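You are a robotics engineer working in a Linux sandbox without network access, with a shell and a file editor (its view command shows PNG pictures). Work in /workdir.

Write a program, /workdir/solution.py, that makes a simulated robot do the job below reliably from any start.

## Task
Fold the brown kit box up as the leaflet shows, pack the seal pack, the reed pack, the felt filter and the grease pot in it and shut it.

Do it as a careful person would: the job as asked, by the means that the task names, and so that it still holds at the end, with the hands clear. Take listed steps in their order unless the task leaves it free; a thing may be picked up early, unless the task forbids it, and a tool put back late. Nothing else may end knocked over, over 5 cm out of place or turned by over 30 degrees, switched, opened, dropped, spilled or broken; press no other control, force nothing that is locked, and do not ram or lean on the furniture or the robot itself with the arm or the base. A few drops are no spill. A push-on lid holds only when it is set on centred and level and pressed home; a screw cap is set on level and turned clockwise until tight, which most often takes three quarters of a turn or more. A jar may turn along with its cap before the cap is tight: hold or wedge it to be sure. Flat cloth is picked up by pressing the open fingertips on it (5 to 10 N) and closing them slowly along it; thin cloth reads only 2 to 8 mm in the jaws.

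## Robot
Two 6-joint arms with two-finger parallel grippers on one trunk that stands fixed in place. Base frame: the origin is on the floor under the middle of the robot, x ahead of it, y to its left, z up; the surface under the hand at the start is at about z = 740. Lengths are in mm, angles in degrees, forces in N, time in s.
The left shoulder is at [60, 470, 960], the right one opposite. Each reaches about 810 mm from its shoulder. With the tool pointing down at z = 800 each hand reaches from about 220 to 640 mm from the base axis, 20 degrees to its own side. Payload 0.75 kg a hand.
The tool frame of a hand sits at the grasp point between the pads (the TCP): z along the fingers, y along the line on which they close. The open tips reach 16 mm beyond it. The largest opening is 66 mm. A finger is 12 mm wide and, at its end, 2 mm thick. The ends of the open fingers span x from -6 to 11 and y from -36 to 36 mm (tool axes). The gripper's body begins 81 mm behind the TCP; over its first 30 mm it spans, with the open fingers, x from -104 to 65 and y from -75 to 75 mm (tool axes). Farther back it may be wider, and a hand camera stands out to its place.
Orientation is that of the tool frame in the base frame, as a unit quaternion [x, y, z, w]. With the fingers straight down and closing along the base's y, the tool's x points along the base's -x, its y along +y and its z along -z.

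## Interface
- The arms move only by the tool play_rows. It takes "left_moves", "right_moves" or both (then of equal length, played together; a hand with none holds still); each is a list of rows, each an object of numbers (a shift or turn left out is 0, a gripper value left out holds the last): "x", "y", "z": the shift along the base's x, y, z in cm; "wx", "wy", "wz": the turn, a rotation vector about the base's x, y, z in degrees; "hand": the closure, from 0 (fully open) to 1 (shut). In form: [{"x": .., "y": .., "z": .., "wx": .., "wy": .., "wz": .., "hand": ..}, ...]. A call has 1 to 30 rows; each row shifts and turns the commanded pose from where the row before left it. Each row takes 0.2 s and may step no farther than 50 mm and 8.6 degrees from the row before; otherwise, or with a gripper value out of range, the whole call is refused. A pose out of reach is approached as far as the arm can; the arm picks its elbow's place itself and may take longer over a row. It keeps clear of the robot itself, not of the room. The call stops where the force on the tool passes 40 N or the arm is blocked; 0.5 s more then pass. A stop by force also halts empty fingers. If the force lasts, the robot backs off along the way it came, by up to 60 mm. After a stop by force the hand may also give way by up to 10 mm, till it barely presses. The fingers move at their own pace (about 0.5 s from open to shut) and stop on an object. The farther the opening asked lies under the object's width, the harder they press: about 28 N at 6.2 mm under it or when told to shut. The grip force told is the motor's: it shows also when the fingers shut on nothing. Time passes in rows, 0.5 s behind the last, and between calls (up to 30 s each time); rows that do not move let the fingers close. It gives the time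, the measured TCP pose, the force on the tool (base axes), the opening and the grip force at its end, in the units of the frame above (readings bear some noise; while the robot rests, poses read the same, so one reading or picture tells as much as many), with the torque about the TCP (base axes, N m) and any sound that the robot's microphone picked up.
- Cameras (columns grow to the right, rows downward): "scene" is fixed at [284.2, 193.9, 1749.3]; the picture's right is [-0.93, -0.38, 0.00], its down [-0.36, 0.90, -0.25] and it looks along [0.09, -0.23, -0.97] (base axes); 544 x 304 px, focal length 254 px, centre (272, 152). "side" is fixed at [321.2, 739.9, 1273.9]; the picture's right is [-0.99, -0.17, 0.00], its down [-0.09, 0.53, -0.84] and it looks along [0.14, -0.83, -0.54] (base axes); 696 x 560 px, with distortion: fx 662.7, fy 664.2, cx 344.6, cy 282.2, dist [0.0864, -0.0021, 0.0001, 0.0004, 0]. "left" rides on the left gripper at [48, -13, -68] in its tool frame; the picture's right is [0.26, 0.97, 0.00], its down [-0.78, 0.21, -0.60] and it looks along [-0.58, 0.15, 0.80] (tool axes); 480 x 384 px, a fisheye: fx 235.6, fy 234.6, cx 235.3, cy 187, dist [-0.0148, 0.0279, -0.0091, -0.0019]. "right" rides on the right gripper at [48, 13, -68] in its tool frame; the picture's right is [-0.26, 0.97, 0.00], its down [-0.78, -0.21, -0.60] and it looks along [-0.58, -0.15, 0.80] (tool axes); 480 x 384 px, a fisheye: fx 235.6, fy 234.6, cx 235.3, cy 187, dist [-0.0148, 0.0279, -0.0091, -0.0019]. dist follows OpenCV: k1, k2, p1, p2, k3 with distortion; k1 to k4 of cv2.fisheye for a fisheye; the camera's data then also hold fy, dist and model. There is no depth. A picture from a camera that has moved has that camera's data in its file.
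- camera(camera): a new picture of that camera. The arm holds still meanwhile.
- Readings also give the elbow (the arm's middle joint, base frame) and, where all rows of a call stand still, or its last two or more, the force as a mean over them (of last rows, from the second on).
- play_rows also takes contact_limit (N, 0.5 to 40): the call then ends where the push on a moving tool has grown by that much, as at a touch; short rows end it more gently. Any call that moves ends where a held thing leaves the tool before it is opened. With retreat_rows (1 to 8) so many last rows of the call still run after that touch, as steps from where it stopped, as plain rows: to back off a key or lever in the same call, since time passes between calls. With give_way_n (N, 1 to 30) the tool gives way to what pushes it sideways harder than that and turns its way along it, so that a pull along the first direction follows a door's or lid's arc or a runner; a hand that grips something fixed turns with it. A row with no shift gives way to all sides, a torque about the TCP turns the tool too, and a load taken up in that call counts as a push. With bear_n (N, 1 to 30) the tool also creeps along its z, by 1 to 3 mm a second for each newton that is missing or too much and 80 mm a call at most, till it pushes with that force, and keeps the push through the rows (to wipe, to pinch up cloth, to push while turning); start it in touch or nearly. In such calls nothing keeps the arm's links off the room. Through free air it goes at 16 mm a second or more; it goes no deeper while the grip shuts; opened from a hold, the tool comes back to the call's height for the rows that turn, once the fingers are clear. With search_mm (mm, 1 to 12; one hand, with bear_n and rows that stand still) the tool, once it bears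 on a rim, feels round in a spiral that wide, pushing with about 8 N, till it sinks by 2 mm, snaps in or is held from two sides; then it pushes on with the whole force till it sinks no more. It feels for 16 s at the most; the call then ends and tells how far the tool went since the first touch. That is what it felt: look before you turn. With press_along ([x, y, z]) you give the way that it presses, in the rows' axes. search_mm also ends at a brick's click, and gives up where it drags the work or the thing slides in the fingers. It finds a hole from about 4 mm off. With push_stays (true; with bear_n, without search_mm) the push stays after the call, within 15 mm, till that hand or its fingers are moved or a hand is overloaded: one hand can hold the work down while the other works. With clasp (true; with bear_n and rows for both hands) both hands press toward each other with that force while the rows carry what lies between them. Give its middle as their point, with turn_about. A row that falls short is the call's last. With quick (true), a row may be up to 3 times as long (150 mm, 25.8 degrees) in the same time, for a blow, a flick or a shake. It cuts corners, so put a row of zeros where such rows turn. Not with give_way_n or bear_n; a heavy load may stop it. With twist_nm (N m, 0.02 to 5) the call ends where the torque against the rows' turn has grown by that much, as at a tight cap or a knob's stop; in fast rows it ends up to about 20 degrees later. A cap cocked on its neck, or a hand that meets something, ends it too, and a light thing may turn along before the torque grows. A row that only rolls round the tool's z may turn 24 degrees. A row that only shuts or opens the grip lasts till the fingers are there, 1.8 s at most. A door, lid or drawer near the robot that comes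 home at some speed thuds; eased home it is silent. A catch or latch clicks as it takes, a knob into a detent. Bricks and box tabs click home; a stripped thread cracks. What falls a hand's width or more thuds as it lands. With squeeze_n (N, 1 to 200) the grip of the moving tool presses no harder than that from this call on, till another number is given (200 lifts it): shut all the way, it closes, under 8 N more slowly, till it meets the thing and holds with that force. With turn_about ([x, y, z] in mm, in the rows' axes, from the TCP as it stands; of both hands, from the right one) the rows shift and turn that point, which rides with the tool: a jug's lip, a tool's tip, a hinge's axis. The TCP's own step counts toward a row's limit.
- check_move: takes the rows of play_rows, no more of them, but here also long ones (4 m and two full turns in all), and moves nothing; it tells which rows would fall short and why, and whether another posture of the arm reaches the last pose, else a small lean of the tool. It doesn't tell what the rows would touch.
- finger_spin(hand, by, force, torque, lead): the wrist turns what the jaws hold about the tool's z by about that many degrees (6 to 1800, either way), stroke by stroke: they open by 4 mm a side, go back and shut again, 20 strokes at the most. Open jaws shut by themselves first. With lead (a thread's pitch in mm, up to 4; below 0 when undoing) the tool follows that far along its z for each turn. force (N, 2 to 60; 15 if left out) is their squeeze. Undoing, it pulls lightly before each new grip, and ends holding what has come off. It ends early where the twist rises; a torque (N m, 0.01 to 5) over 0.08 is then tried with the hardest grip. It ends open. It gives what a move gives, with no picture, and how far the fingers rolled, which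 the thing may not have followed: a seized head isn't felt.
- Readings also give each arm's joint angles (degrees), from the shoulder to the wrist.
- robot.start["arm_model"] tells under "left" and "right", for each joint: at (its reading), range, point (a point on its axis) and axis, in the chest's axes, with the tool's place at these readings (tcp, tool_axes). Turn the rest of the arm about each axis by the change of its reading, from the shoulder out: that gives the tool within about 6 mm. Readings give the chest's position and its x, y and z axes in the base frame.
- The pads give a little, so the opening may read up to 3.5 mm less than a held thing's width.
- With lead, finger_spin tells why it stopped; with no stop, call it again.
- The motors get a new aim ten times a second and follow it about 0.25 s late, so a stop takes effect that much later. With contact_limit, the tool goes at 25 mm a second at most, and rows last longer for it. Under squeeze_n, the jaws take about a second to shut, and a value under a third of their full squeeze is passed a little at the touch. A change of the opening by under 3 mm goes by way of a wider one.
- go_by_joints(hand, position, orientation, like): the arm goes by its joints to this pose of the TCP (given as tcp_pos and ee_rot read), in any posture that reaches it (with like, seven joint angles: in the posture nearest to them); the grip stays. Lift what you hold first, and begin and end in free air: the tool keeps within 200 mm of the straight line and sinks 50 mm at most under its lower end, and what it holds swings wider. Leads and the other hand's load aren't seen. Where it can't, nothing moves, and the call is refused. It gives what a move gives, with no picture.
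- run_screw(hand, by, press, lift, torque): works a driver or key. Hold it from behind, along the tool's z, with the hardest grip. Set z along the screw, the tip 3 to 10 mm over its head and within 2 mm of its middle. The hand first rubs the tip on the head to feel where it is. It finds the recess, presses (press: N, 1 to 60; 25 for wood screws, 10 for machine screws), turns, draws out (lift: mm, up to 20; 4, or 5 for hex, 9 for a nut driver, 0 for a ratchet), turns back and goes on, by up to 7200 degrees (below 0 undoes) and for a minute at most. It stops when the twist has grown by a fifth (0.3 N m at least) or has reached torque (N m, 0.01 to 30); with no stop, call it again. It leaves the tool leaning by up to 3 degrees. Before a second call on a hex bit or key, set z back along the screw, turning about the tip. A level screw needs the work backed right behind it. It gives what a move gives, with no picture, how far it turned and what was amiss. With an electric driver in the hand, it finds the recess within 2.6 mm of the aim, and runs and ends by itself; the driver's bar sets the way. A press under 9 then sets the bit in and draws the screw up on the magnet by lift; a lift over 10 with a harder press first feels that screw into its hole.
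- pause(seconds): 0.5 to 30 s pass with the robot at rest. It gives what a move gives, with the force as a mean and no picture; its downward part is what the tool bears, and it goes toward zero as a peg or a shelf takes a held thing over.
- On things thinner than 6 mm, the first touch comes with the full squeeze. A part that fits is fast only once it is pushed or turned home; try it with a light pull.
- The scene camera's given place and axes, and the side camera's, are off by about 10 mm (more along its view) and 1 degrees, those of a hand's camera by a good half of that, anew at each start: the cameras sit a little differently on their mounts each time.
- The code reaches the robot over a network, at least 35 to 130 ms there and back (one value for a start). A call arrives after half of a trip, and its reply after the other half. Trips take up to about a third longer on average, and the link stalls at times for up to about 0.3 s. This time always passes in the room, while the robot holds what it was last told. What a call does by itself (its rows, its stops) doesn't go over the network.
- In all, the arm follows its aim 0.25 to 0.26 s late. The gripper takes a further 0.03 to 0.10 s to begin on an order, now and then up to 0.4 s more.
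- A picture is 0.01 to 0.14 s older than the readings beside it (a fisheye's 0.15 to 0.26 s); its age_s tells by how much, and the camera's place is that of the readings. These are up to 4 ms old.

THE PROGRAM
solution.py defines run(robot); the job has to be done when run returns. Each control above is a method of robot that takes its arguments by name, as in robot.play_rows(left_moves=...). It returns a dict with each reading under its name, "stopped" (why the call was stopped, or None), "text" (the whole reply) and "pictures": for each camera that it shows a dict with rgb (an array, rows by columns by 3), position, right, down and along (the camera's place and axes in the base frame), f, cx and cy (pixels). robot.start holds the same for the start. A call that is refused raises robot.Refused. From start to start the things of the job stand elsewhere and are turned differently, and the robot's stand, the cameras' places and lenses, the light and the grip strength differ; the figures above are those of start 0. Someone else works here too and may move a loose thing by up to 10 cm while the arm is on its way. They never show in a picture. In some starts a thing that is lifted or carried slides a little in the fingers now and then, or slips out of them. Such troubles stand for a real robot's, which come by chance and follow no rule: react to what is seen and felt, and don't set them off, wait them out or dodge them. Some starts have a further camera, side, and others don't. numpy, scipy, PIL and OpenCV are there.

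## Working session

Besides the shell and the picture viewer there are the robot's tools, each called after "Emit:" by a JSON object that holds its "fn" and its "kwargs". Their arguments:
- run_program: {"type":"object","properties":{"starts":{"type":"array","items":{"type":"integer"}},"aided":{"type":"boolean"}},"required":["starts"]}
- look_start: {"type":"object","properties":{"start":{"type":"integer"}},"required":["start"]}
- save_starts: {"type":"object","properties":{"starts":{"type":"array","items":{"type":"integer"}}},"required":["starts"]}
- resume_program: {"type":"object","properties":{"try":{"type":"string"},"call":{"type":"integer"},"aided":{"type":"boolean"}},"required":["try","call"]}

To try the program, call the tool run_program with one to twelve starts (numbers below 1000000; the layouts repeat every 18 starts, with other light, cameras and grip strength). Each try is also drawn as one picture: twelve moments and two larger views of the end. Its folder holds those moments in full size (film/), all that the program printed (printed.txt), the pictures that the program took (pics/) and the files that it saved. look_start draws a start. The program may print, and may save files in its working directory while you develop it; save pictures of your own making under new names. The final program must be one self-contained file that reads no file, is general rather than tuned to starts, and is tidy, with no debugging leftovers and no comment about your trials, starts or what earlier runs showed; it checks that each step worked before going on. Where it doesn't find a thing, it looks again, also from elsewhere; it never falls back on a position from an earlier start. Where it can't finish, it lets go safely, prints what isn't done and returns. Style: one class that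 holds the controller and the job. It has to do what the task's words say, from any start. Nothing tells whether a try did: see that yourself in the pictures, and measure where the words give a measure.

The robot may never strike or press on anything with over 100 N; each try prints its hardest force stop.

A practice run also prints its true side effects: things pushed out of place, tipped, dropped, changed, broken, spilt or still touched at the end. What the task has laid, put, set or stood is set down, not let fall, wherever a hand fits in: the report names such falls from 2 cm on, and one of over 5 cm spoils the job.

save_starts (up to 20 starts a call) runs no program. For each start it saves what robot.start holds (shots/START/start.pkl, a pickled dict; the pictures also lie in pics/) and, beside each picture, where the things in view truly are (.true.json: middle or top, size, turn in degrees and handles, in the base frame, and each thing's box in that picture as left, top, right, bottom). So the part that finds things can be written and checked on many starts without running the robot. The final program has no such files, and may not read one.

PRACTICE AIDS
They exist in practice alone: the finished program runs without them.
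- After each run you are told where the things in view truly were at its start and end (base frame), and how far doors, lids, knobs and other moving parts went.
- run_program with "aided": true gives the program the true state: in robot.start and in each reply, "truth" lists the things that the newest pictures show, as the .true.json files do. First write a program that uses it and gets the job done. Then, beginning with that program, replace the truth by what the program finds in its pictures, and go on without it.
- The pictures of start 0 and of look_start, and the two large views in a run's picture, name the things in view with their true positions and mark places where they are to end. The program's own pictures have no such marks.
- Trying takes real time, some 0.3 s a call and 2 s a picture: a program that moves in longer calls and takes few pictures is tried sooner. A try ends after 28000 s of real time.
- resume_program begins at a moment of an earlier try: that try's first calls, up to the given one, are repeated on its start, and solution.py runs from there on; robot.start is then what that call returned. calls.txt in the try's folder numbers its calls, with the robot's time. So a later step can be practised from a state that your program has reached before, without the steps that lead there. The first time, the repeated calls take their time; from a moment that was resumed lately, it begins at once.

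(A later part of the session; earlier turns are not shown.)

```bash
cd /workdir; sed -n 1,256p kit.py
```

```text
"""Fold the kit box, pack four things in it and shut it.

The hand cameras and the joint readings are first calibrated on the flat blank. Each fold is then made by one hand
while the other holds the box, is overbent and held against the card's spring-back, and is checked by fitting a model
of the box to new pictures. Lengths are in mm, angles in degrees and forces in N.
"""
import re
from collections import namedtuple
from functools import lru_cache, partial
from itertools import product
from types import SimpleNamespace

import cv2
import numpy as np
from scipy.ndimage import map_coordinates
from scipy.optimize import least_squares
from scipy.spatial.transform import Rotation

# ---------------------------------------------------------------- the arms
BENCH = 740.0
U, V, UP = np.eye(3)
HANDS = {"left": 1, "right": -1}
SHOULDER = {hand: np.array([60.0, 470.0 * s, 960.0]) for hand, s in HANDS.items()}
UPPER_ARM, FOREARM, HAND = np.array([60.0, 0.0, 300.0]), 300.0, 199.8
TIP = np.array([2.0, 0.0, 16.0])                    # middle of the fingertips, tool frame
OPEN = 66.0
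FLARE = 22.0  # slope of a finger's back
JOINT_MIN = np.array([-175, -104, 15, -175, -105, -175])
JOINT_MAX = np.array([175, 70, 178, 175, 126, 175])
GIVE = np.array([0.29, 0.158, 0.175, 0.95, 0.33, 0.27])  # degrees per N m
SAG = np.array([0, 0.2, 0.13, 0.4, 0.2, 0])  # the same under the arm's own weight
DRAG = np.array([0.1, 0.38, 0.5, 0.17, 0.2, 0.2])  # degrees by which friction holds a joint back
DRAG_PER_LOAD = np.array([0, 0.11, 0, 0, 0, 0])
STAND = np.array([(210.0, y, z) for y in range(-600, 601, 15) for z in (790, 815, 840)])  # front of the arms' base plate

Pose = namedtuple("Pose", "tip axes gap push", defaults=[np.zeros(3)])


def sin(degrees):
    return np.sin(np.radians(degrees))


def cos(degrees):
    return np.cos(np.radians(degrees))


def unit(vector):
    return np.asarray(vector, float) / np.linalg.norm(vector)


def about_z(degrees):
    c, s = cos(degrees), sin(degrees)
    return np.array([[c, -s, 0], [s, c, 0], [0, 0, 1]])


def about_y(degrees):
    c, s = cos(degrees), sin(degrees)
    return np.array([[c, 0, s], [0, 1, 0], [-s, 0, c]])


def turned(vector):
    return Rotation.from_rotvec(vector, degrees=True).as_matrix()


def turn_between(start, end):
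    return Rotation.from_matrix(end @ start.T).as_rotvec(degrees=True)


def leaning(u, v):
    """Direction of fingers that point down, and by these angles along the first and the second axis."""
    return np.array([np.tan(np.radians(u)), np.tan(np.radians(v)), -1.0])


def bench_pose(point, fingers, camera, gap):
    """The tips are at `point` over the bench, the fingers point along `fingers`, the camera stands out towards `camera`."""
    z = unit(fingers)
    y = unit(np.cross(z, camera))
    return Pose(point + BENCH * UP, np.array([np.cross(y, z), y, z]).T, gap)


def home_pose(hand):
    return bench_pose([340, 470 * HANDS[hand], 220], leaning(0, 0), -U, OPEN)


def forward(hand, q):
    """TCP, tool axes, elbow and wrist at the joint angles q."""
    upper = about_z(q[0]) @ about_y(q[1])
    fore = upper @ about_y(q[2])
    elbow = SHOULDER[hand] + upper @ UPPER_ARM
    wrist = elbow + FOREARM * fore[:, 2]
    axes = fore @ about_z(q[3]) @ about_y(q[4]) @ about_z(q[5])
    return wrist + HAND * axes[:, 2], axes, elbow, wrist


def inverse(hand, pose):
    """Joint angles for a pose; a pose out of reach gives an elbow below its range."""
    wrist = pose.tip - pose.axes @ (TIP + HAND * UP) - SHOULDER[hand]
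    upper, bend = np.linalg.norm(UPPER_ARM), np.arctan2(UPPER_ARM[0], UPPER_ARM[2])
    elbow = np.arccos(np.clip((wrist @ wrist - upper**2 - FOREARM**2) / (2 * upper * FOREARM), -1, 1))
    lean = np.arctan2(np.hypot(*wrist[:2]), wrist[2])
    lean -= np.arctan2(FOREARM * np.sin(elbow), upper + FOREARM * np.cos(elbow))
    q = np.degrees([np.arctan2(wrist[1], wrist[0]), lean - bend, elbow + bend])
    m = (about_z(q[0]) @ about_y(q[1] + q[2])).T @ pose.axes
    rest = [np.arctan2(m[1, 2], m[0, 2]), np.arccos(np.clip(m[2, 2], -1, 1)), np.arctan2(m[2, 1], -m[2, 0])]
    return np.r_[q, np.degrees(rest)]


def within_reach(hand, pose, reach=592.0):
    """The pose, leaning about its tips towards the shoulder as far as it has to."""
    for _ in range(45):
        shaft = -pose.axes @ (TIP + HAND * UP)
        if np.linalg.norm(pose.tip + shaft - SHOULDER[hand]) < reach and inverse(hand, pose)[1] < 65:
            break
        pose = pose._replace(axes=turned(unit(np.cross(shaft, SHOULDER[hand] - pose.tip))) @ pose.axes)
    return pose


def pose_at(hand, q, gap=0.0):
    tcp, axes = forward(hand, q)[:2]
    return Pose(tcp + axes @ TIP, axes, gap)


def spare(q):
    """Degrees that the joints have to spare; a nearly straight wrist counts as a limit."""
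    return min(np.min(q - JOINT_MIN) - 4, np.min(JOINT_MAX - q) - 4, q[4] - 18)


def with_wrist_set(hand, tip, q):
    """Joint angles that bring the tips to a point while the wrist's joints stay as in q."""
    limits = np.minimum(JOINT_MIN + 5, q - 0.01)[:3], np.maximum(JOINT_MAX - 5, q + 0.01)[:3]
    return np.r_[least_squares(lambda arm: pose_at(hand, np.r_[arm, q[3:]]).tip - tip, q[:3], bounds=limits).x, q[3:]]


def moments(hand, q, push):
    """Moments about the joints (N m): of the arm's own weight, and of a force at the fingertips."""
    tcp, tool, elbow, wrist = forward(hand, q)
    shoulder, fore = SHOULDER[hand], about_z(q[0]) @ about_y(q[1] + q[2])
    axes = np.array([UP, fore[:, 1], fore[:, 1], fore[:, 2], (fore @ about_z(q[3]))[:, 1], tool[:, 2]])
    joints = np.array([shoulder, shoulder, elbow, wrist, wrist, wrist])
    weight = np.zeros(6)
    for mass, centre, n in ((0.79, shoulder + 0.68 * (elbow - shoulder), 2), (0.74, elbow + 0.62 * (wrist - elbow), 4),
                            (0.12, wrist + 45 * tool[:, 2], 5), (0.62, wrist + tool @ [-12, 0, 115], 6)):
        lever = centre - joints[:n]
        weight[:n] += mass * 9.81e-3 * (lever[:, 0] * axes[:n, 1] - lever[:, 1] * axes[:n, 0])
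    return weight, np.cross(axes, tcp + tool @ TIP - joints) @ push / 1000


def raised(pose, height, **changes):
    return pose._replace(tip=pose.tip + height * UP, **changes)


def clearance(pose, points):
    """How far the nearest of these points stays from the fingers, the rail and the cameras of a hand."""
    x, y, z = ((points - pose.tip) @ pose.axes + TIP).T
    back, side = TIP[2] - z, np.abs(y) - pose.gap / 2
    parts = ([np.abs(x - 2) - np.minimum(6 + 0.37 * back, 28), -side, side - np.minimum(2 + 0.41 * back, 23), -back],
             [np.abs(x) - 28, np.abs(y) - 75, z + 72], [x - 65, -x, np.abs(y) - 24, z + 65], [-104 - x, x, np.abs(y) - 24, z + 90])
    return min(np.max(part, axis=0).min() for part in parts)


# ---------------------------------------------------------------- the box
# Box frame: the origin is on the bench under the middle of the base, u runs across the box away from the robot,
# v towards the lid. A panel is given as it lies in the flat blank; its angle is 0 flat and 90 in the shut box.
CARD, TAB = 3.0, 2.5
Panel = namedtuple("Panel", "parent hinge out outline")


def blank():
    def strip(half, near, far, far_half=None):
        return [(-half, near), (half, near), (far_half or half, far), (-(far_half or half), far)]

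    inner = [(89.5, -141.2), (86, -193.5), (65, -193.5), (65, -196), (35, -196), (35, -193.5)]
    inner += [(-u, v) for u, v in inner[::-1]]
    panels = {
        "base": (None, (0, 0), (0, 1), strip(91.5, -81.5, 81.5)),
        "front wall": ("base", (0, -81.5), (0, -1), strip(91.5, -81.5, -134.6)),
        "wall top": ("front wall", (0, -134.6), (0, -1), strip(89.5, -134.6, -141.2)),
        "inner wall": ("wall top", (0, -141.2), (0, -1), inner),
        "back wall": ("base", (0, 81.5), (0, 1), strip(91.5, 81.5, 134.7)),
        "lid": ("back wall", (0, 134.7), (0, 1), strip(87, 134.7, 287.7)),
        "flap": ("lid", (0, 287.7), (0, 1), strip(82, 287.7, 333, 70)),
    }
    ear = [(93.5, 78.2), (143, 78.2), (143, 118), (133.5, 138.2), (93.5, 138.2)]
    wing = [(87, 281), (87, 140), (105, 149), (120, 167), (132, 190), (132, 264)]
    side = [(91.5, -78.2), (91.5, 78.2), (144.5, 78.2), (144.5, -78.2)]
    for name, s in SIDES.items():
        panels[f"{name} side"] = ("base", (91.5 * s, 0), (s, 0), np.multiply(side, (s, 1)))
        panels[f"{name} wing"] = ("lid", (87 * s, 0), (s, 0), np.multiply(wing, (s, 1)))
        for end, t in ENDS.items():
            panels[f"{name} {end} ear"] = (f"{name} side", (0, 78.2 * t), (0, t), np.multiply(ear, (s, t)))
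    return {name: Panel(parent, np.array([*hinge, CARD / 2]), np.array([*out, 0.0]), np.array(outline, float))
            for name, (parent, hinge, out, outline) in panels.items()}


SIDES, ENDS = {"far": 1, "near": -1}, {"front": -1, "back": 1}
PANELS = blank()


def width(name):
    """From a panel's crease to the middle of its free edge."""
    panel = PANELS[name]
    return np.max((panel.outline - panel.hinge[:2]) @ panel.out[:2]) - (TAB if name == "inner wall" else 0)


def crease_angle(name, angles):
    """The inner wall's angle runs up to 180, and the wall top's crease takes the first part of it."""
    top = min(90, 0.85 * angles.get("inner wall", 0.0))
    return top if name == "wall top" else angles.get(name, 0.0) - top * (name == "inner wall")


def folded(name, angles):
    """Turn and shift that take a panel from the flat blank to its place at these crease angles."""
    panel = PANELS[name]
    if panel.parent is None:
        return np.eye(3), np.zeros(3)
    turn, shift = folded(panel.parent, angles)
    fold = turned(np.cross(panel.out, UP) * crease_angle(name, angles))
    return turn @ fold, shift + turn @ (panel.hinge - fold @ panel.hinge)


def on_panel(name, angles, out, along=0.0, off=0.0):
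    """The point `out` from a panel's crease, at `along` in the crease's direction, `off` its outer face."""
    panel = PANELS[name]
    turn, shift = folded(name, angles)
    return turn @ (panel.hinge + out * panel.out + along * np.abs(panel.out[[1, 0, 2]]) - (off + CARD / 2) * UP) + shift


def rim(outline):
    """Points round a panel on both its faces, and beside each a second one a little farther round."""
    points = []
    for a, b in zip(outline, np.roll(outline, -1, axis=0)):
        for p in np.linspace(a, b, 1 + int(np.linalg.norm(b - a) / 6), endpoint=False):
            points.append([[[*(p + ahead * unit(b - a)), z] for ahead in (0, 1)] for z in (0, CARD)])
    return np.array(points)


RIMS = {name: rim(panel.outline) for name, panel in PANELS.items()}
RIM_ENDS = np.cumsum([len(points) for points in RIMS.values()])[:-1]


@lru_cache(64)
def box_shape(angles):
    frames = {name: folded(name, dict(angles)) for name in RIMS}
    return np.concatenate([RIMS[name] @ turn.T + shift for name, (turn, shift) in frames.items()])


# ---------------------------------------------------------------- the things to pack
Thing = namedtuple("Thing", "colour length width height slot")
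THINGS = {"seal pack": Thing("blue", 58, 54, 20, (28, -26)), "reed pack": Thing("green", 62, 34, 18, (-40, -26)),
          "felt filter": Thing("white", 41.5, 41.5, 20, (-40, 40)), "grease pot": Thing("red", 37.5, 37.5, 21, (20, 40))}


def is_round(thing):
    return thing.length == thing.width
```

```bash
cd /workdir; sed -n 429,850p kit.py
```

```text
class Setback(Exception):
    """A step did not go as it should."""


class KitBoxJob:
    def __init__(self, robot):
        self.robot, self.reading = robot, robot.start
        self.arms = {hand: SimpleNamespace(offset=np.zeros(6)) for hand in HANDS}
        for hand in HANDS:
            self.adopt(hand)
        self.mounts = {}
        for camera, picture in robot.start["pictures"].items():
            origin, axes = forward(camera, self.joints(camera))[:2] if camera in HANDS else (np.zeros(3), np.eye(3))
            self.mounts[camera] = SimpleNamespace(
                place=axes.T @ (picture["position"] - origin), error=np.zeros(6),
                axes=axes.T @ np.array([picture["right"], picture["down"], picture["along"]]).T)
        self.lid_side, self.place = 1, np.array([440.0, 0, 0])  # 1: at yaw 0 the lid is towards the left arm
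        self.angles = {name: 0.0 for name in PANELS if name not in ("base", "wall top")}
        self.folding = {}  # the angles that the fold in hand is to leave
        self.places, self.heard, self.carrying = {}, "", None

    # ------------------------------------------------------------ the job
    def steps(self):
        return [("find the flat box", self.calibrate), ("make room on the bench", self.make_room),
                ("fold up one side", self.fold_side), ("fold up the other side", self.fold_side),
                *[(f"turn in the {side} front ear", partial(self.fold_ear, "front", side)) for side in SIDES],
                ("roll the front wall in", self.fold_front),
                *[(f"turn in the {side} back ear", partial(self.fold_ear, "back", side)) for side in SIDES],
                *[(f"fold the {side} wing", partial(self.fold_wing, side)) for side in SIDES],
                ("fold the flap", self.fold_flap), ("raise the back wall", self.fold_back),
                *[(f"pack the {name}", partial(self.pack, name)) for name in THINGS],
                ("check the packing", self.check_packing), ("shut the lid", self.shut)]

    def run(self):
        steps = self.steps()
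        while steps and self.attempt(*steps[0]):
            steps.pop(0)
        self.attempt("take the hands away", self.home)
        print("Not done: " + ", ".join(what for what, _ in steps) if steps else "The box is folded, packed and shut.")

    def attempt(self, what, step):
        for _ in range(7):
            try:
                step()
                self.folding = {}
                return True
            except (Setback, self.robot.Refused) as trouble:
                print(f"Trying to {what}: {trouble}")
                self.recover()
        return False

    def recover(self):
        """Put down what is carried, let go of the card and see how the box now stands."""
        for action in (self.put_back, self.let_go, self.look_at_box):
            try:
                action()
            except (Setback, self.robot.Refused) as trouble:
                print(f"While letting go: {trouble}")

    def let_go(self):
        for hand in HANDS:
            now = self.aimed(hand)
            if now.tip[2] < BENCH + 150:
                now = Pose(now.tip, now.axes, 35 if 0.5 < self.measured(hand).gap < 25 else now.gap)
                self.go(hand, now, now, now, now._replace(tip=now.tip - 30 * now.axes[:, 2]), squeeze_n=200)

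    # ------------------------------------------------------------ moving the arms
    def joints(self, hand):
        q = np.array(self.reading[f"{hand}_joint angles"])[[0, 1, 3, 4, 5, 6]]
        return q * [-1, 1, 1, -1, 1, -1] if hand == "left" else q

    def measured(self, hand):
        return pose_at(hand, self.joints(hand) + self.arms[hand].offset, self.reading[f"{hand}_opening"])

    def aimed(self, hand):
        arm = self.arms[hand]
        return pose_at(hand, arm.aim + arm.offset, arm.gap)._replace(push=arm.push)

    def adopt(self, hand):
        """Take the measured pose as the aim, as the robot does at the start and after a stop."""
        arm, q = self.arms[hand], self.joints(hand)
        arm.aim, arm.drift, arm.gap, arm.push = q, np.zeros(6), self.reading[f"{hand}_opening"], np.zeros(3)
        arm.command = self.resting_command(hand)

    def resting_command(self, hand):
        self.arms[hand].anchored = False
        q = self.joints(hand)
        return (*forward(hand, q - SAG * moments(hand, q, np.zeros(3))[0])[:2], self.reading[f"{hand}_opening"])

    def command(self, hand, aim, gap, push):
        """The TCP, axes and opening to ask for so that the joints get to `aim` against their sag and friction."""
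        arm, (weight, effort) = self.arms[hand], moments(hand, aim, push)
        arm.drift = np.clip(arm.drift + (aim - arm.aim) / 0.15, -1, 1)
        arm.aim, arm.gap, arm.push = aim, gap, push
        drag = arm.drift * (DRAG + DRAG_PER_LOAD * np.abs(effort - weight))
        return (*forward(hand, aim + GIVE * effort - SAG * weight + drag)[:2], gap)

    def leeway(self, hand, pose):
        return spare(inverse(hand, pose) - self.arms[hand].offset)

    def rows(self, commands):
        """The rows from the hands' last commands to these, as many as their limits call for."""
        steps = {hand: np.r_[(tcp - self.arms[hand].command[0]) / 10, turn_between(self.arms[hand].command[1], axes)]
                 for hand, (tcp, axes, _) in commands.items()}
        count = 1 + int(max(max(np.linalg.norm(s[:3]) / 4.5, np.linalg.norm(s[3:]) / 8.4) for s in steps.values()))
        rows = {}
        for hand, (tcp, axes, gap) in commands.items():
            arm, row = self.arms[hand], dict(zip(("x", "y", "z", "wx", "wy", "wz"), (steps[hand] / count).tolist()))
            if abs(gap - arm.command[2]) > 3.2 or gap == 0 != arm.command[2]:
                row["hand"] = float(np.clip(1 - gap / OPEN, 0, 1))
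            arm.command = tcp, axes, gap if "hand" in row else arm.command[2]
            rows[f"{hand}_moves"] = row
        return [rows] * count

    def play(self, tracks, **options):
        """Play a list of (joint angles, gap, push) for each hand."""
        for hand, track in tracks.items():
            if any(np.any(q < JOINT_MIN + 2) or np.any(q > JOINT_MAX - 2) for q, _, _ in track):
                raise Setback(f"the {hand} arm cannot reach")
        plan = [{hand: self.command(hand, *step) for hand, step in zip(tracks, steps)} for steps in zip(*tracks.values())]
        while plan:
            idle = {hand: arm.command for hand, arm in self.arms.items()}
            rows, left = [], []
            while plan and len(rows) < 27:
                new = self.rows(plan[0])
                rows, left, plan = rows + new, left + [plan] * len(new), plan[1:]
            self.reading = self.robot.play_rows(**{key: [row[key] for row in rows] for key in rows[0]}, **options)
            self.heard += self.reading["text"]
            stopped = self.reading["stopped"]
            if stopped and "left the tool" in stopped and not self.carrying:
                # card that folds between the fingers is taken for a thing that slips out of them
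                row = re.search(r"row (\d+)", self.reading["text"])
                plan = [{**idle, **commands} for commands in left[min(int(row[1]), len(left) - 1) if row else -1]]
                for hand, arm in self.arms.items():
                    arm.command = self.resting_command(hand)
            elif stopped or "out of reach" in self.reading["text"]:
                for hand in HANDS:
                    self.adopt(hand)
                raise Setback(f"a move was stopped: {stopped}")

    def move(self, paths, step=20.0, turn=6.0, **options):
        """Move hands in straight lines through their lists of poses, by at most `step` and `turn` a row."""
        last, tracks = {hand: self.aimed(hand) for hand in paths}, {hand: [] for hand in paths}
        for goals in zip(*paths.values()):
            legs = {hand: (goal.tip - last[hand].tip, turn_between(last[hand].axes, goal.axes))
                    for hand, goal in zip(paths, goals)}
            count = 1 + int(max(max(np.linalg.norm(d) / step, np.linalg.norm(w) / turn) for d, w in legs.values()))
            for (hand, (d, w)), goal in zip(legs.items(), goals):
                for t in np.arange(1, count + 1) / count:
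                    pose = Pose(last[hand].tip + t * d, turned(t * w) @ last[hand].axes, goal.gap)
                    push = last[hand].push + t * (goal.push - last[hand].push)
                    tracks[hand].append((inverse(hand, pose) - self.arms[hand].offset, goal.gap, push))
                last[hand] = goal
        self.play(tracks, **options)

    def go(self, hand, *poses, **options):
        self.move({hand: poses}, **options)

    def swing(self, goals):
        """Take hands through free air to new poses: the tips go straight, the wrists turn the way their joints allow."""
        tracks, ends = {}, {hand: inverse(hand, goal) - self.arms[hand].offset for hand, goal in goals.items()}
        count = 2 + int(max(max(np.linalg.norm(goals[hand].tip - self.aimed(hand).tip) / 30,
                                np.linalg.norm(ends[hand] - self.arms[hand].aim) / 4.5) for hand in goals))
        for hand, goal in goals.items():
            arm = self.arms[hand]
            way = list(zip(np.linspace(self.aimed(hand).tip, goal.tip, count + 1)[1:],
                           np.linspace(arm.aim, ends[hand], count + 1)[1:] + arm.offset))
            joints = [inverse(hand, Pose(tip, forward(hand, q)[1], 0)) for tip, q in way]
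            if min(spare(q - arm.offset) for q in joints) < -1:
                joints = [with_wrist_set(hand, tip, q) for tip, q in way]
            tracks[hand] = [(q - arm.offset, goal.gap, goal.push) for q in joints]
        self.play(tracks)

    def anchor(self, hand):
        """Give the robot the command anew as a whole pose, so that rows start from a known one."""
        tcp, axes, _ = self.arms[hand].command
        self.arms[hand].anchored = True
        self.reading = self.robot.go_by_joints(hand=hand, position=tcp.tolist(),
                                               orientation=Rotation.from_matrix(axes).as_quat().tolist())

    def wait(self, seconds):
        self.reading = self.robot.pause(seconds=seconds)
        self.heard += self.reading["text"]

    def rise(self, hand, height=90):
        """Ease off any push, then go straight up."""
        now = self.aimed(hand)
        poses = [raised(now, 2 * (1 - t), push=now.push * t) for t in (0.66, 0.33, 0)] if now.push.any() else []
        for level in (min(height, 90), height):
            if now.tip[2] < BENCH + level - 5:
                now = within_reach(hand, Pose(np.r_[now.tip[:2], BENCH + level], now.axes, now.gap))
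                poses.append(now)
        if poses:
            self.go(hand, *poses)
        if not self.arms[hand].anchored:
            self.anchor(hand)

    def travel(self, hand, goal, height=90):
        """Go to a pose from above."""
        self.rise(hand, height)
        self.swing({hand: within_reach(hand, raised(goal, max(0, BENCH + height - goal.tip[2])))})
        if goal.tip[2] < BENCH + height:
            self.go(hand, goal)

    def home(self):
        for hand in HANDS:
            self.rise(hand, 220)
        self.swing({hand: home_pose(hand) for hand in HANDS})

    # ------------------------------------------------------------ places on the box
    @property
    def hand(self):
        """The hands at the two ends of the box."""
        return dict(zip(("back", "front"), list(HANDS)[::self.lid_side]))

    def frame(self, place=None):
        x, y, yaw = self.place if place is None else place
        return np.array([x, y, BENCH]), about_z(yaw) * [1, self.lid_side, 1]

    def local(self, point):
        origin, axes = self.frame()
        return (point - origin) @ axes

    def station(self, x, y, turn):
        return np.array([x, y * self.lid_side, -turn * self.lid_side], float)

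    def pose(self, point, fingers, camera, gap=0.0, finger=None, push=(0, 0, 0), place=None):
        """A pose from box coordinates: the tips' middle is at `point`, or else the tip that lies towards `finger`."""
        origin, axes = self.frame(place)
        tip, tool = bench_pose(origin * [1, 1, 0] + axes @ point, axes @ fingers, axes @ camera, gap)[:2]
        if finger is not None:
            tip = tip - tool[:, 1] * gap / 2 * np.sign(tool[:, 1] @ axes @ finger)
        return Pose(tip, tool, gap, axes @ push)

    def box_points(self, place=None, angles=None):
        origin, axes = self.frame(place)
        return box_shape(tuple({**self.angles, **(angles or {})}.items())) @ axes.T + origin

    # ------------------------------------------------------------ looking
    def view(self, camera):
        picture = self.robot.camera(camera=camera)["pictures"][camera]
        return self.seen(camera, picture, self.joints(camera) if camera in HANDS else None)

    def seen(self, camera, picture, joints):
        view = SimpleNamespace(camera=camera, lens=picture, joints=joints, **colours(picture["rgb"]))
        view.evidence = view.card.astype(np.int8) - (view.bench | view.white)
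        return self.placed(view)

    def placed(self, view):
        """Give a view its camera's place and axes, by what is known of the errors of joints and mounts."""
        mount, origin, axes = self.mounts[view.camera], np.zeros(3), np.eye(3)
        if view.joints is not None:
            origin, axes = forward(view.camera, view.joints + self.arms[view.camera].offset)[:2]
        view.place = origin + axes @ (mount.place + mount.axes @ mount.error[:3])
        view.axes = axes @ mount.axes @ turned(mount.error[3:])
        return view

    def box_match(self, views, place, angles=None):
        """Pixels of card less pixels of bench that the box would cover."""
        points = self.box_points(place, angles)
        return sum(float(view.evidence[box_cover(view, points)].sum()) for view in views)

    def box_shows(self, views):
        covered = sum(box_cover(view, self.box_points()).sum() for view in views)
        return self.box_match(views, self.place) > 0.45 * covered

    def find_blank(self, views):
        fits = []
        for self.lid_side in (1, -1):
            fits += [(*climb(partial(self.box_match, views), [440, y, 0], [32, 32, 12], 5), self.lid_side) for y in (-90, 90)]
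        self.place, _, self.lid_side = max(fits, key=lambda fit: fit[1])
        return self.box_shows(views)

    def calibrate(self):
        self.home()
        self.wait(0.5)
        views = [self.view(camera) for camera in ("scene", *HANDS)]
        from_above = self.find_blank(views[:1])
        views += self.survey()
        if from_above:
            self.check_unmoved()
        elif not self.find_blank(views):
            raise Setback("the flat box is not to be seen")
        self.fit_errors(views)
        for name in THINGS:
            self.note(name, views[1:])

    def survey(self):
        views, middle = [], np.clip(self.place[1] + 70 * self.lid_side, -150, 150)
        for hand, s in HANDS.items():
            for x, y, z, ahead, inward, camera in SURVEY:
                pose = bench_pose([x, s * y + middle * (1 if s * middle > 0 else 0.4), z], leaning(ahead, -s * inward),
                                  [-cos(camera), -s * sin(camera), 0], OPEN)
                self.swing({hand: within_reach(hand, pose)})
                self.wait(0.5)
                views.append(self.view(hand))
            self.home()
        return views

    def fit_errors(self, views):
        """Find the errors of the joints' readings and of the cameras' mounts from views of the flat blank."""
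        def apply(x):
            for i, hand in enumerate(HANDS):
                self.arms[hand].offset, self.mounts[hand].error = x[12 * i:12 * i + 12].reshape(2, 6).copy()
            self.mounts["scene"].error, self.place = x[24:30].copy(), x[30:].copy()
            for view in views:
                self.placed(view)

        usual = np.r_[[2, 0.5, 0.7, 4, 1.5, 4, 4, 4, 7, 0.5, 0.5, 0.5] * 2, 8, 8, 14, 0.8, 0.8, 0.8, 30, 30, 5]
        misses = self.fit_edges(views, apply, np.r_[np.zeros(30), self.place], usual, (40, 24, 12, 6, 3, 3))
        if len(misses) < 60 * len(views) or np.median(misses) > 0.6:
            raise Setback("the pictures of the flat box do not agree")

    def fit_edges(self, views, apply, start, usual, radii):
        """Adjust the numbers that `apply` sets till the box's outline lies on the edges in the pictures."""
        def misses(x):
            apply(x)
            points = self.box_points()
            return np.concatenate([edge_misses(view, points, found) for view, found in zip(views, edges)])

        best = start
        for radius in radii:
            apply(best)
            edges = [box_edges(view, self.box_points(), radius) for view in views]
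            best = least_squares(lambda x: np.r_[softened(misses(x), radius / 4), 2.5 * (x - start) / usual], best,
                                 x_scale=usual, max_nfev=8).x
        return np.abs(misses(best))

    def look_at_box(self):
        """Stand back and find the box's place and the angles of its creases."""
        for x, y, z in ((-45, 185, 220), (-10, 130, 280)):
            origin, axes = self.frame()
            middle = (origin + 40 * axes[:, 1]) * [1, 1, 0]
            for height in (90, z):
                for hand in sorted(HANDS, key=lambda hand: -self.aimed(hand).tip[2]):
                    self.rise(hand, min(height, self.box_points()[..., 2].max() - BENCH + 40))
            self.swing({hand: within_reach(hand, bench_pose(middle + [x, s * y, z], leaning(0, -8 * s), -U, 0))
                        for hand, s in HANDS.items()})
            self.wait(1.0)
            if self.track([self.view(camera) for camera in ("scene", *HANDS)]):
                return
        raise Setback("the box is not to be seen")

    def track(self, views):
        def apply(x):
            self.place, self.angles = x[:3].copy(), dict(zip(self.angles, x[3:]))

        def match(x):
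            doubt = 4 * np.abs(x[3:] - after) + 50 * np.maximum(np.minimum(2 * after, 0) - x[3:], 0)
            return self.box_match(views, x[:3], dict(zip(expected, x[3:]))) - doubt.sum()

        known, expected = np.r_[self.place, list(self.angles.values())], self.folding
        before, after = np.array([self.angles[name] for name in expected]), np.array(list(expected.values()), float)
        fits = [climb(match, np.r_[self.place, after + t * (before - after)], np.r_[8, 8, 3, [12] * len(after)], 3)
                for t in ((0, 0.5, 1) if expected else (0,))]
        best = max(fits, key=lambda fit: fit[1])[0]
        start = np.r_[best[:3], list({**self.angles, **dict(zip(expected, best[3:]))}.values())]
        misses = self.fit_edges(views, apply, start, np.r_[20, 20, 5, [2.0] * len(self.angles)], (8, 4, 3))
        if len(misses) > 50 and np.median(misses) < 1.2 and self.box_shows(views):
            return True
        apply(known)
        return False

    def check_unmoved(self):
        """A glance from above before a hand comes down: someone else may have moved the box."""
        match = partial(self.box_match, [self.view("scene")])
        place, best = climb(match, self.place, [16, 16, 4], 3)
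        if np.linalg.norm(place[:2] - self.place[:2]) > 12 and match(self.place) < 0.97 * best:
            self.place = place
            raise Setback("the box has been moved")

    def check_fold(self, slack):
        self.look_at_box()
        for name, angle in self.folding.items():
            if angle > 0 and self.angles[name] < angle - slack:
                raise Setback(f"the {name} stands at {self.angles[name]:.0f} degrees")

    # ------------------------------------------------------------ holding and moving the box
    def hold(self, hand, u, v, fingers, camera, newtons=25):
        """Press the shut fingertips on flat card."""
        pose = within_reach(hand, self.pose([u, v, 5], fingers, camera))
        self.travel(hand, raised(pose, 70))
        self.check_unmoved()
        self.go(hand, *[pose._replace(push=-newtons * t * UP) for t in np.linspace(0, 1, 5)], step=9)

    def steady(self, newtons=18):
        """The front hand rests the backs of its fingers on the front wall."""
        hand, pose = self.hand["front"], self.pose([0, -58, 51], leaning(0, 56), -U)
        self.travel(hand, raised(pose, 35))
        self.check_unmoved()
        self.go(hand, *[pose._replace(push=-newtons * t * UP) for t in np.linspace(0, 1, 4)], step=9)

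    def handles(self):
        """The ways in which a hand can take the box by an upright wall."""
        if self.clicked:
            return [(self.hand["front"], partial(self.pose, [0, -78, 25], leaning(0, 0), -U))]
        return [(self.hand[end], partial(self.pose, [92 * s, 20 * t, 25], leaning(0, -28 * t), -t * V))
                for side, s in SIDES.items() for end, t in ENDS.items() if self.angles[f"{side} side"] > 70]

    def bring_box(self, station, tolerance=(8, 12, 3)):
        """Slide the box to a station, or as near to it as a hand can take it."""
        def progress(handle):
            hand, at = handle
            return np.cumprod([self.leeway(hand, at(place=place)) > 0 and clearance(at(place=place), STAND) > 4 for place in way]).sum()

        for _ in range(3):
            way = np.linspace(self.place, self.station(*station), 11)
            handle = max(self.handles(), key=progress, default=None)
            if np.all(np.abs(way[-1] - way[0]) < tolerance) or not handle or progress(handle) < 3:
                return
            (hand, at), goal = handle, way[progress(handle) - 1]
            other = "left" if hand == "right" else "right"
            self.travel(other, home_pose(other), 220)
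            self.travel(hand, raised(at(40), 50))
            self.check_unmoved()
            self.go(hand, at(40), at(40), at(0), at(0), at(0))
            self.place = goal
            self.go(hand, at(0), step=8, turn=2)
            self.go(hand, at(0), at(40), at(40), at(40))
            self.look_at_box()

    # ------------------------------------------------------------ folding
```

```bash
cd /workdir; sed -n 850,1304p kit.py
```

```text
    # ------------------------------------------------------------ folding
    def at_edge(self, name, along, fingers, camera, angle=0.0, strut=0.0, lift=0.0, below=0.0, beyond=0.0):
        """Open jaws whose outer fingertip meets a panel's free edge, pushing along the panel and across it.

        `fingers` lists their direction at the start and, if that is another, once the panel is upright.
        """
        out = PANELS[name].out
        radial, normal = out * cos(angle) + UP * sin(angle), UP * cos(angle) - out * sin(angle)
        point = on_panel(name, {name: angle}, width(name), along) - below * (UP if angle < 90 else radial)
        way = fingers[0] + np.interp(angle, [30, 90], [0, 1]) * (fingers[-1] - fingers[0])
        return self.pose(point + beyond * out + UP, way, camera, OPEN, out, lift * normal - strut * radial)

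    def lag(self, hand):
        return self.local(self.measured(hand).tip) - self.local(self.aimed(hand).tip)

    def engage(self, hand, at, preload):
        """Feel for the bench with the outer fingertip and slide it against the panel's edge. Gives the height felt."""
        self.go(hand, at(below=-12, beyond=8), at(beyond=8), at(beyond=8, lift=-5), step=7)
        height = np.clip(self.lag(hand)[2] - 0.5, -1, 3)
        self.go(hand, at(below=-height - 1, beyond=8),
                *[at(strut=strut, lift=-4, below=-height) for strut in (3, 3, preload / 2, preload)], step=3.5)
        return height

    def prise(self, hand, name, at, upto, preload=16):
        """Break a flat panel's crease by lifting its edge with the friction of the fingertip."""
        self.travel(hand, at(below=-25, beyond=8))
        for _ in range(3):
            height = self.engage(hand, at, preload)
            self.go(hand, *[at(a, preload, min(5, a / 2), -height) for a in np.degrees(RISE / width(name)) if a < upto], step=9)
            caught = self.lag(hand) @ PANELS[name].out > -0.55 * preload
            self.go(hand, at(upto, preload / 2), at(upto), at(below=-width(name) * sin(upto), beyond=10))
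            if caught:
                return
        raise Setback(f"the fingertip slips off the {name}")

    def fold_up(self, hand, name, at, upto, press, dwell, prised=30):
        """Sweep a panel over with the outer finger and hold it there."""
        start = self.angles[name] - 30
        if self.angles[name] < 8:
            self.prise(hand, name, at, prised)
        else:
            self.travel(hand, at(max(start, 0), below=-25, beyond=8))
        if start < 7:
            self.engage(hand, at, 13)
        self.go(hand, *[at(a, np.interp(a, [30, 70], [13, 0]), 4, np.interp(a, [7, 50], [6, 12]))
                        for a in np.linspace(7, 70, 12) if a > start],
                *[at(a, 0, np.interp(a, [upto - 23, upto], [4, press]), 12) for a in np.linspace(70, upto, 12)], step=9)
        self.wait(dwell)
        self.go(hand, at(upto, below=12), at(0.8 * upto, below=12), at(0.55 * upto, below=10, beyond=4),
                at(0.55 * upto, below=-35, beyond=15), step=15)

    def fold_side(self):
        """Fold up a side that is still down, by the hand that has most room for it."""
        def edge(side, end):
            s, t = SIDES[side], ENDS[end]
            skew = about_z(6 * s * t)
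            return partial(self.at_edge, f"{side} side", 42 * t, [skew @ leaning(-7 * s, -30 * t)], skew @ V * -t)

        def room(way):
            poses = [edge(*way)(angle, beyond=10) for angle in (0, 150)]
            return min(min(3 * self.leeway(self.hand[way[1]], pose), clearance(pose, STAND) - 15) for pose in poses)

        sides = [side for side in SIDES if self.angles[f"{side} side"] < 78]
        if sides:
            self.bring_box(FOR_SIDE[sides[0]])
            side, end = max(((side, end) for side in sides for end in ENDS), key=room)
            t = ENDS[end]
            self.hold(self.hand["back" if end == "front" else "front"], 0, 0, leaning(8, 30 * t), t * V)
            self.folding = {f"{side} side": 91, f"{side} front ear": -30, f"{side} back ear": -30}
            self.fold_up(self.hand[end], f"{side} side", edge(side, end), upto=153, press=20, dwell=20)
            self.check_fold(12)

    def fold_ear(self, end, side):
        """Take an ear between the jaws and turn it about its crease."""
        hand, s, t, name = self.hand[end], SIDES[side], ENDS[end], f"{side} {end} ear"

        def at(angle, gap, push=0.0, upright=88):
            point = partial(on_panel, name, {name: angle, f"{side} side": upright}, along=118 * s)
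            grip = point(44, off=-1.5)
            camera = (point(0, off=-1.5) - grip) * [-s, -s, 0]
            return within_reach(hand, self.pose(grip, leaning(0, -4 * t), camera, gap, push=push * (point(44, off=-2.5) - grip)))

        if end == "front":
            self.bring_box(FOR_FRONT, (18, 20, 4))
            self.hold(self.hand["back"], 0, 100, leaning(8, -30), -V, 15)
        else:
            self.bring_box(FOR_LID)
            self.steady()
        self.folding, start = {name: 85}, np.clip(self.angles[name] - 12, -22, 60)
        self.travel(hand, at(start, 60))
        self.go(hand, *[at(a, 12, 1.5) for a in np.linspace(start, 142, 12)], at(142, 5, 2), step=12, turn=7)
        self.wait(15)
        # turning the ear tips the side outward, so the ear is pulled down to stand it up again
        self.go(hand, at(120, 12), at(95, 12), *[at(92, 0)] * 4, *[at(92, 0, upright=95)] * 4, *[at(88, 30, upright=92)] * 3)
        self.check_fold(20)

    def behind(self, name, angles, reach, under=0.0, off=0.0, push=1.5, lean=50.0, gap=0.0):
        """The inner fingertip at a panel's outer face, `reach` from its crease and `under` farther along the finger's back."""
        point, out = partial(on_panel, name, angles, reach), PANELS[name].out
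        slope = max(sum(angles.values()), 90 - lean + FLARE)
        return self.pose(point() + off * out - under * (UP * sin(slope) + out * cos(slope)), leaning(0, -lean * out[1]), -U,
                         gap, -out, point(off=-push) - point())

    def fold_front(self):
        """Stand the front wall up, roll the inner wall over the ears and press its tabs into their slots."""
        if not self.clicked:
            self.bring_box(FOR_FRONT, (18, 20, 4))
            if self.angles["front wall"] < 15 and on_panel("inner wall", self.angles, width("inner wall"))[2] < 16:
                self.bend_inner_wall()
            self.hold(self.hand["back"], 0, 52, leaning(8, -33), -V, 20)
            self.folding = {"front wall": 90, "inner wall": 178}
            self.roll_front()
            self.hook_tabs()
        self.check_fold(18)
        if not self.clicked:
            self.steady(26)
            self.wait(3)
            self.check_fold(18)
        if not self.clicked:
            raise Setback("the tabs did not click")

    @property
    def clicked(self):
        return self.heard.count("click") >= 2

    def bend_inner_wall(self):
        """Bend the inner wall up so far that the fingers get under it."""
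        self.hold(self.hand["back"], 0, 52, leaning(8, -33), -V)
        self.folding = {"front wall": 0, "inner wall": 34}
        at = partial(self.at_edge, "inner wall", 0, [leaning(0, 9), leaning(0, 15)], -U)
        self.fold_up(self.hand["front"], "inner wall", at, upto=75, press=4, dwell=2, prised=45)
        self.check_fold(20)

    def raise_front(self):
        """Get the shut fingers under the inner wall and lift it, opening them as room grows beneath."""
        def at(wall, off=0.0):
            return self.behind("inner wall", {"front wall": wall, "inner wall": min(self.angles["inner wall"], 45)},
                               width("inner wall"), min(24, 8 + wall), off, 2, lean=48, gap=np.interp(wall, [30, 70], [0, OPEN]))

        hand, start = self.hand["front"], max(self.angles["front wall"], 0)
        self.travel(hand, at(start, off=40))
        self.go(hand, *[at(wall) for wall in np.linspace(start, 88, 16)], step=10)

    def roll_front(self):
        """The outer fingertip stands the front wall up and keeps it there while the inner one rolls the inner wall over."""
        def at(v, z, lean, gap, inward, down):
            return self.pose([0, v, z], leaning(0, lean), -U, gap, -V, inward * V - down * UP)

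        hand = self.hand["front"]
        if self.angles["front wall"] < 35:
            self.raise_front()
        else:
            self.travel(hand, at(-185, 28, 48, OPEN, 0, 0))
        self.go(hand, *[at(*stage) for pair in zip(ROLL, ROLL[1:]) for stage in np.linspace(*pair, 8)], step=8)

    def hook_tabs(self):
        """Pinch the two walls together, then ease the grip and stroke downward, which takes the tabs into their slots."""
        def at(z, gap, lift=0.0):
            return self.pose([0, max(-83 + gap / 2, -78), z], leaning(0, -2), -U, gap, push=lift * UP)

        hand = self.hand["front"]
        for _ in range(5):
            self.go(hand, *[at(9, 21)] * 6, *[at(14, 0, 4)] * 8)
            if self.measured(hand).gap < 9.3:
                break
        for squeeze in (8, 4):
            if not self.clicked and self.measured(hand).tip[2] > BENCH + 8:
                self.go(hand, *[at(7, 0, -min(2 * row, 16)) for row in range(18)], squeeze_n=squeeze)
        self.go(hand, at(7, 0), *[at(7, 0)._replace(gap=36)] * 3, squeeze_n=200)

    def fold_wing(self, side):
        s, name = SIDES[side], f"{side} wing"
        self.bring_box(FOR_LID)
        self.travel(self.hand["back"], self.pose([100 * s, 300, 90], leaning(0, -18), -V, OPEN))
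        self.hold(self.hand["front"], -5 - 15 * s, 182, leaning(14, 31), V)
        at = partial(self.at_edge, name, 222, [leaning(-7 * s, -18 - 7 * s), leaning(-7 * s, -20 - 5 * s)], -V)
        self.folding = {name: 91}
        self.fold_up(self.hand["back"], name, at, upto=153, press=7, dwell=20)
        self.check_fold(6)

    def fold_flap(self):
        self.bring_box(FOR_LID)
        self.travel(self.hand["back"], self.pose([0, 330, 90], leaning(0, -20), -V, OPEN))
        self.hold(self.hand["front"], 5, 192, leaning(14, 33), V)
        at = partial(self.at_edge, "flap", 0, [leaning(0, -9), leaning(0, -20)], -U)
        self.folding = {"flap": 60}
        self.fold_up(self.hand["back"], "flap", at, upto=125, press=7, dwell=1)
        self.check_fold(15)

    def fold_back(self):
        self.bring_box(FOR_LID)
        self.steady()
        self.folding = {"back wall": 41, "lid": 0}
        if self.angles["back wall"] < 15:
            self.lift_lid()
        self.push_lid_up(15)
        self.wait(15)
        self.go(self.hand["back"], self.behind_lid(90, reach=30, off=222, push=0), step=25)
        self.rise(self.hand["back"], 230)
        self.check_fold(20)

    def lift_lid(self):
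        """Break the back wall's crease by lifting the lid at a wing, which may turn between the lightly shut jaws."""
        def at(angle, gap):
            point = on_panel("near wing", {"back wall": angle, "near wing": 90}, 30, 197, -1.5)
            return self.pose(point, leaning(0, np.interp(angle, [0, 68], [-15, 8])), -V, gap)

        hand = self.hand["back"]
        self.travel(hand, at(0, 36))
        self.go(hand, at(0, 0), at(0, 0), at(0, 0), squeeze_n=8)
        self.go(hand, *[at(a, 0) for a in np.linspace(0, 68, 18)])
        self.wait(10)
        self.go(hand, at(55, 0), at(42, 0), at(32, 0), at(32, 36), at(32, 36), raised(at(32, 36), 60), squeeze_n=200)

    def behind_lid(self, wall, lid=0.0, reach=153.0, off=2.0, **options):
        return self.behind("lid", {"back wall": wall, "lid": lid}, reach, off=off, **options)

    def push_lid_up(self, start):
        hand = self.hand["back"]
        self.travel(hand, self.behind_lid(start, under=45, off=70), 215)
        self.go(hand, *[self.behind_lid(a, under=np.interp(a, [15, 60, 90], [45, 60, 55])) for a in np.arange(start, 91, 4)], step=18)
        self.go(hand, self.behind_lid(90, reach=45, push=3), step=9)

    def shut(self):
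        """The back hand swings the lid down while the front hand tucks the flap in behind the front wall."""
        def at(lid, push=5.0):
            return self.behind_lid(91, lid, np.interp(lid, [0, 40, 90], [45, 48, 60]), off=0, push=push,
                                   lean=np.interp(lid, [40, 70, 90], [50, 30, 12]), gap=np.interp(lid, [0, 30], [0, OPEN]))

        def tuck(lid, flap, off=0.0, push=0.0):
            point = on_panel("flap", {"back wall": 90, "lid": lid, "flap": flap}, 26, 0, off)
            return self.pose(point, leaning(0, 56), -U, push=push * V)

        front, back = self.hand["front"], self.hand["back"]
        self.bring_box(FOR_LID)
        self.steady()
        self.folding = {"back wall": 88, "lid": 92, "flap": 88}
        self.push_lid_up(32)
        self.go(back, *[at(lid) for lid in np.arange(0, 56, 2.5)])
        self.rise(front, 70)
        self.go(front, self.pose([0, -130, 75], leaning(0, 56), -U))
        self.go(back, at(60), at(64), at(67))
        self.go(front, tuck(67, 90, 35), tuck(67, 90, 10), tuck(67, 105, 0, 6), step=6)
        lids = np.linspace(67, 77, 6)
        self.move({front: [tuck(lid, 105, 0, 6) for lid in lids], back: [at(lid) for lid in lids]})
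        self.go(front, self.pose([0, -110, 80], leaning(0, 56), -U))
        self.go(back, *[at(lid, 5 + (lid - 77) / 2) for lid in np.linspace(77, 92, 8)])
        self.wait(20)
        self.check_fold(6)

    # ------------------------------------------------------------ the things
    def note(self, name, views):
        """Note where a thing is, if one of these views shows it."""
        found = [find for view in views for find in spot(view, THINGS[name])]
        self.places.pop(name, None)
        if found:
            self.places[name] = max(found, key=lambda find: find[0])[1]
        return bool(found)

    def look_for(self, name, hand):
        self.wait(0.5)
        return self.note(name, [self.view(hand)])

    def search(self, name, near):
        """Look over the bench for a thing, beginning near a point."""
        for x, y, lean in sorted(LOOKOUTS, key=lambda lookout: np.hypot(lookout[0] + 50 - near[0], lookout[1] - near[1])):
            hand = self.hand_for(y)
            self.travel(hand, within_reach(hand, bench_pose([x, y, 220], leaning(lean, 0), -U, OPEN)), 220)
            if self.look_for(name, hand):
                return
        raise Setback(f"the {name} is not to be seen")

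    def hand_for(self, y):
        """The hand for this side of the bench; the other one gets out of its way."""
        hand, other = list(HANDS)[::1 if y > 0 else -1]
        if np.linalg.norm(self.aimed(other).tip - home_pose(other).tip) > 20:
            self.travel(other, home_pose(other), 220)
        return hand

    def obstacles(self, but):
        things = [thing_points(THINGS[name], place) for name, place in self.places.items() if name != but]
        return np.concatenate([STAND, self.box_points()[:, 0, 0], *things])

    def in_box(self, name):
        u, v, _ = self.local(thing_points(THINGS[name], self.places[name])).T
        return np.abs(u).max() < 81 and -65 < v.min() and v.max() < 72

    def grasp_for(self, name, hand):
        """The most upright grasp across a thing that the arm reaches and that touches nothing else."""
        thing, (x, y, yaw), obstacles = THINGS[name], self.places[name], self.obstacles(name)
        floor = CARD if np.all(np.abs(self.local([x, y, BENCH])) < 90) else 0
        rolls = {roll: 0 for roll in range(0, 180, 20 if is_round(thing) else 180)}
        if not is_round(thing):
            rolls.update({90: 30} if thing.length < 60 else {-22: 15, 22: 15})
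        now, options = self.aimed(hand), []
        reluctance = 16 if np.hypot(*(now.tip[:2] - [x, y])) < 40 else 1  # a hand over the thing keeps its roll
        for (roll, cost), flip, pitch, bank in product(rolls.items(), (0, 180), range(-40, 41, 4), (-10, -5, 0, 5, 10)):
            way = about_z(yaw + roll + flip)
            cost += abs(pitch) + 2.5 * abs(bank) + way[0, 0] + reluctance * np.linalg.norm(way[:, 0] - now.axes[:, 0])
            options.append((cost, way, pitch, bank))
        options.sort(key=lambda option: option[0])
        for gap, room in ((OPEN, 5), (min(thing.width + 12, OPEN), 1), (min(thing.width + 8, OPEN), -4)):
            for _, way, pitch, bank in options:
                tips = [x, y, floor + 5 + gap / 2 * sin(abs(bank))] + 6 * sin(pitch) * way[:, 0]
                pose = bench_pose(tips, way @ leaning(pitch, bank), way[:, 0], gap)
                if self.leeway(hand, pose) > 1 and min(clearance(raised(pose, up), obstacles) for up in (0, 40)) > room:
                    return pose
        raise Setback(f"no hand can get at the {name}")

    def pick(self, name):
        """Close in on a thing, looking as the hand goes, and take it. Gives the hand and its pose."""
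        thing, height = THINGS[name], 90
        if name not in self.places:
            self.search(name, self.aimed(min(HANDS, key=lambda hand: self.aimed(hand).tip[2])).tip)
        for _ in range(9):
            place = self.places[name]
            hand = self.hand_for(place[1])
            grasp, now = self.grasp_for(name, hand), self.aimed(hand)
            above = within_reach(hand, raised(grasp, height))
            if np.linalg.norm(above.tip - now.tip) > 12 or np.abs(inverse(hand, above) - inverse(hand, now)).max() > 25:
                height = 90
                self.travel(hand, within_reach(hand, raised(grasp, height)), max(95, now.tip[2] - BENCH))
            elif height == 90:
                height = 35
                self.go(hand, within_reach(hand, raised(grasp, height)))
            else:
                break
            if not self.look_for(name, hand):
                self.search(name, place)
        else:
            raise Setback(f"the {name} does not keep its place")
        self.go(hand, raised(grasp, 25), grasp, grasp, step=6)
        grasp = grasp._replace(gap=0)
        self.go(hand, grasp, grasp, grasp, grasp)
        if not thing.width - 8 < self.measured(hand).gap < thing.length + 2:
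            self.release(hand, thing)
            raise Setback(f"the {name} is not between the fingers")
        self.carrying = hand, grasp, thing
        return hand, grasp

    def check_held(self):
        hand, _, thing = self.carrying
        if self.measured(hand).gap < thing.width / 2:
            raise Setback("it slipped out of the fingers")

    def set_down(self, pose):
        hand, _, thing = self.carrying
        self.check_held()
        self.go(hand, raised(pose, 10), step=10)
        self.go(hand, pose, pose._replace(push=-3 * UP), step=3)
        self.release(hand, thing)

    def release(self, hand, thing):
        self.carrying, now = None, self.aimed(hand)
        self.go(hand, *[Pose(now.tip, now.axes, min(max(thing.width, self.measured(hand).gap) + 10, OPEN))] * 4)
        self.rise(hand)

    def put_back(self):
        if self.carrying:
            hand, grasp, _ = self.carrying
            try:
                self.check_held()
                self.travel(hand, raised(grasp, 20), 75)
                self.set_down(grasp)
            finally:
                self.carrying = None

    def work_zone(self):
        """Points that the box and the hands will sweep over from now on."""
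        origin, axes = self.frame(self.station(*FOR_LID))
        lanes = origin + np.arange(-350, 451, 20)[:, None] * axes[:, 1]
        ways = np.concatenate([np.linspace(self.place, self.station(*station), 5) for station in FOR_SIDE.values()])
        return np.concatenate([lanes, *[self.box_points(place)[::3, 0, 0] for place in ways]])[:, :2]

    def set_aside(self, name, hand, grasp):
        """Put the thing in the hand on a free part of the bench where it can be taken from straight above."""
        zone, (x, y, yaw) = self.work_zone(), self.places[name]
        others = [place[:2] for other, place in self.places.items() if other != name]
        spots = [np.array(point) for point in product(range(330, 600, 15), range(-560, 561, 15))]
        for goal in sorted(spots, key=lambda point: np.hypot(*(point - [x, y]))):
            if (np.hypot(*(goal - SHOULDER[hand][:2])) > 545 or np.hypot(*(zone - goal).T).min() < THINGS[name].length / 2 + 55
                    or any(np.hypot(*(other - goal)) < 100 for other in others)):
                continue
            for turn in (0, 30, -30, 60, -60, 90, -90):
                way = about_z(turn)
                pose = Pose(np.r_[goal, 0] + way @ (grasp.tip - [x, y, 0]), way @ grasp.axes, 0)
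                if self.leeway(hand, pose) > 3 and clearance(pose._replace(gap=OPEN), self.obstacles(name)) > 10:
                    self.travel(hand, raised(pose, 25), 40)
                    self.set_down(pose)
                    self.places[name] = np.r_[goal, yaw + turn]
                    if not self.look_for(name, hand):
                        self.search(name, goal)
                    return
        raise Setback(f"there is no free place for the {name}")

    def make_room(self):
        """Set aside the things that are in the way, and fetch those that lie too far out."""
        for name in THINGS:
            if name not in self.places:
                self.search(name, self.place)
        for name, thing in THINGS.items():
            place = self.places[name][:2]
            if (np.hypot(*(self.work_zone() - place).T).min() < thing.length / 2 + 40
                    or min(np.hypot(*(shoulder[:2] - place)) for shoulder in SHOULDER.values()) > 610):
                self.set_aside(name, *self.pick(name))

    def pack(self, name):
        thing = THINGS[name]
        self.bring_box(FOR_PACKING, (10, 20, 6))
        for _ in range(3):
            hand, grasp = self.pick(name)
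            if grasp.axes[2, 2] < -cos(9) and self.measured(hand).gap < thing.width + 1:
                break
            self.set_aside(name, hand, grasp)
        else:
            raise Setback(f"the {name} cannot be taken from above")
        slot = self.pose([-self.lid_side * thing.slot[0], thing.slot[1], CARD + 5], leaning(0, 0), -V)
        self.travel(hand, within_reach(hand, raised(slot, 67)), 75)
        self.check_held()
        self.check_unmoved()
        goal = within_reach(hand, slot._replace(tip=slot.tip - self.slid(hand, thing) * slot.axes[:, 0]))
        self.go(hand, raised(goal, 55))
        self.set_down(goal)
        if not self.look_for(name, hand):
            self.search(name, slot.tip)
        askew = not is_round(thing) and abs(cos(self.places[name][2] - self.place[2])) > sin(15)
        if askew or np.abs(self.places[name] - slot.tip)[:2].max() > 7:
            raise Setback(f"the {name} does not lie at its place in the box")

    def slid(self, hand, thing):
        """How far along the fingers' width the thing in the hand is off their middle."""
        view, (tip, axes) = self.view(hand), self.measured(hand)[:2]
        evidence, yaw = thing_evidence(view, thing), np.degrees(np.arctan2(axes[1, 0], axes[0, 0]))

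        def match(shift):
            x, y, z = tip + shift * axes[:, 0]
            return evidence[thing_cover(view, thing, [x, y, yaw], z - BENCH - 4)].mean()

        return max(range(-20, 21), key=match)

    def check_packing(self):
        """Look at all things once more, since putting one in may have disturbed another."""
        views = []
        for s in HANDS.values():
            hand = self.hand_for(s)
            above = bench_pose([self.place[0] - 10, self.place[1] + 25 * s, 140], leaning(0, 0), -U, OPEN)
            self.travel(hand, within_reach(hand, above), 140)
            self.wait(0.5)
            views.append(self.view(hand))
        for name in [name for name in THINGS if not (self.note(name, views) and self.in_box(name))]:
            self.pack(name)


def run(robot):
    KitBoxJob(robot).run()
```

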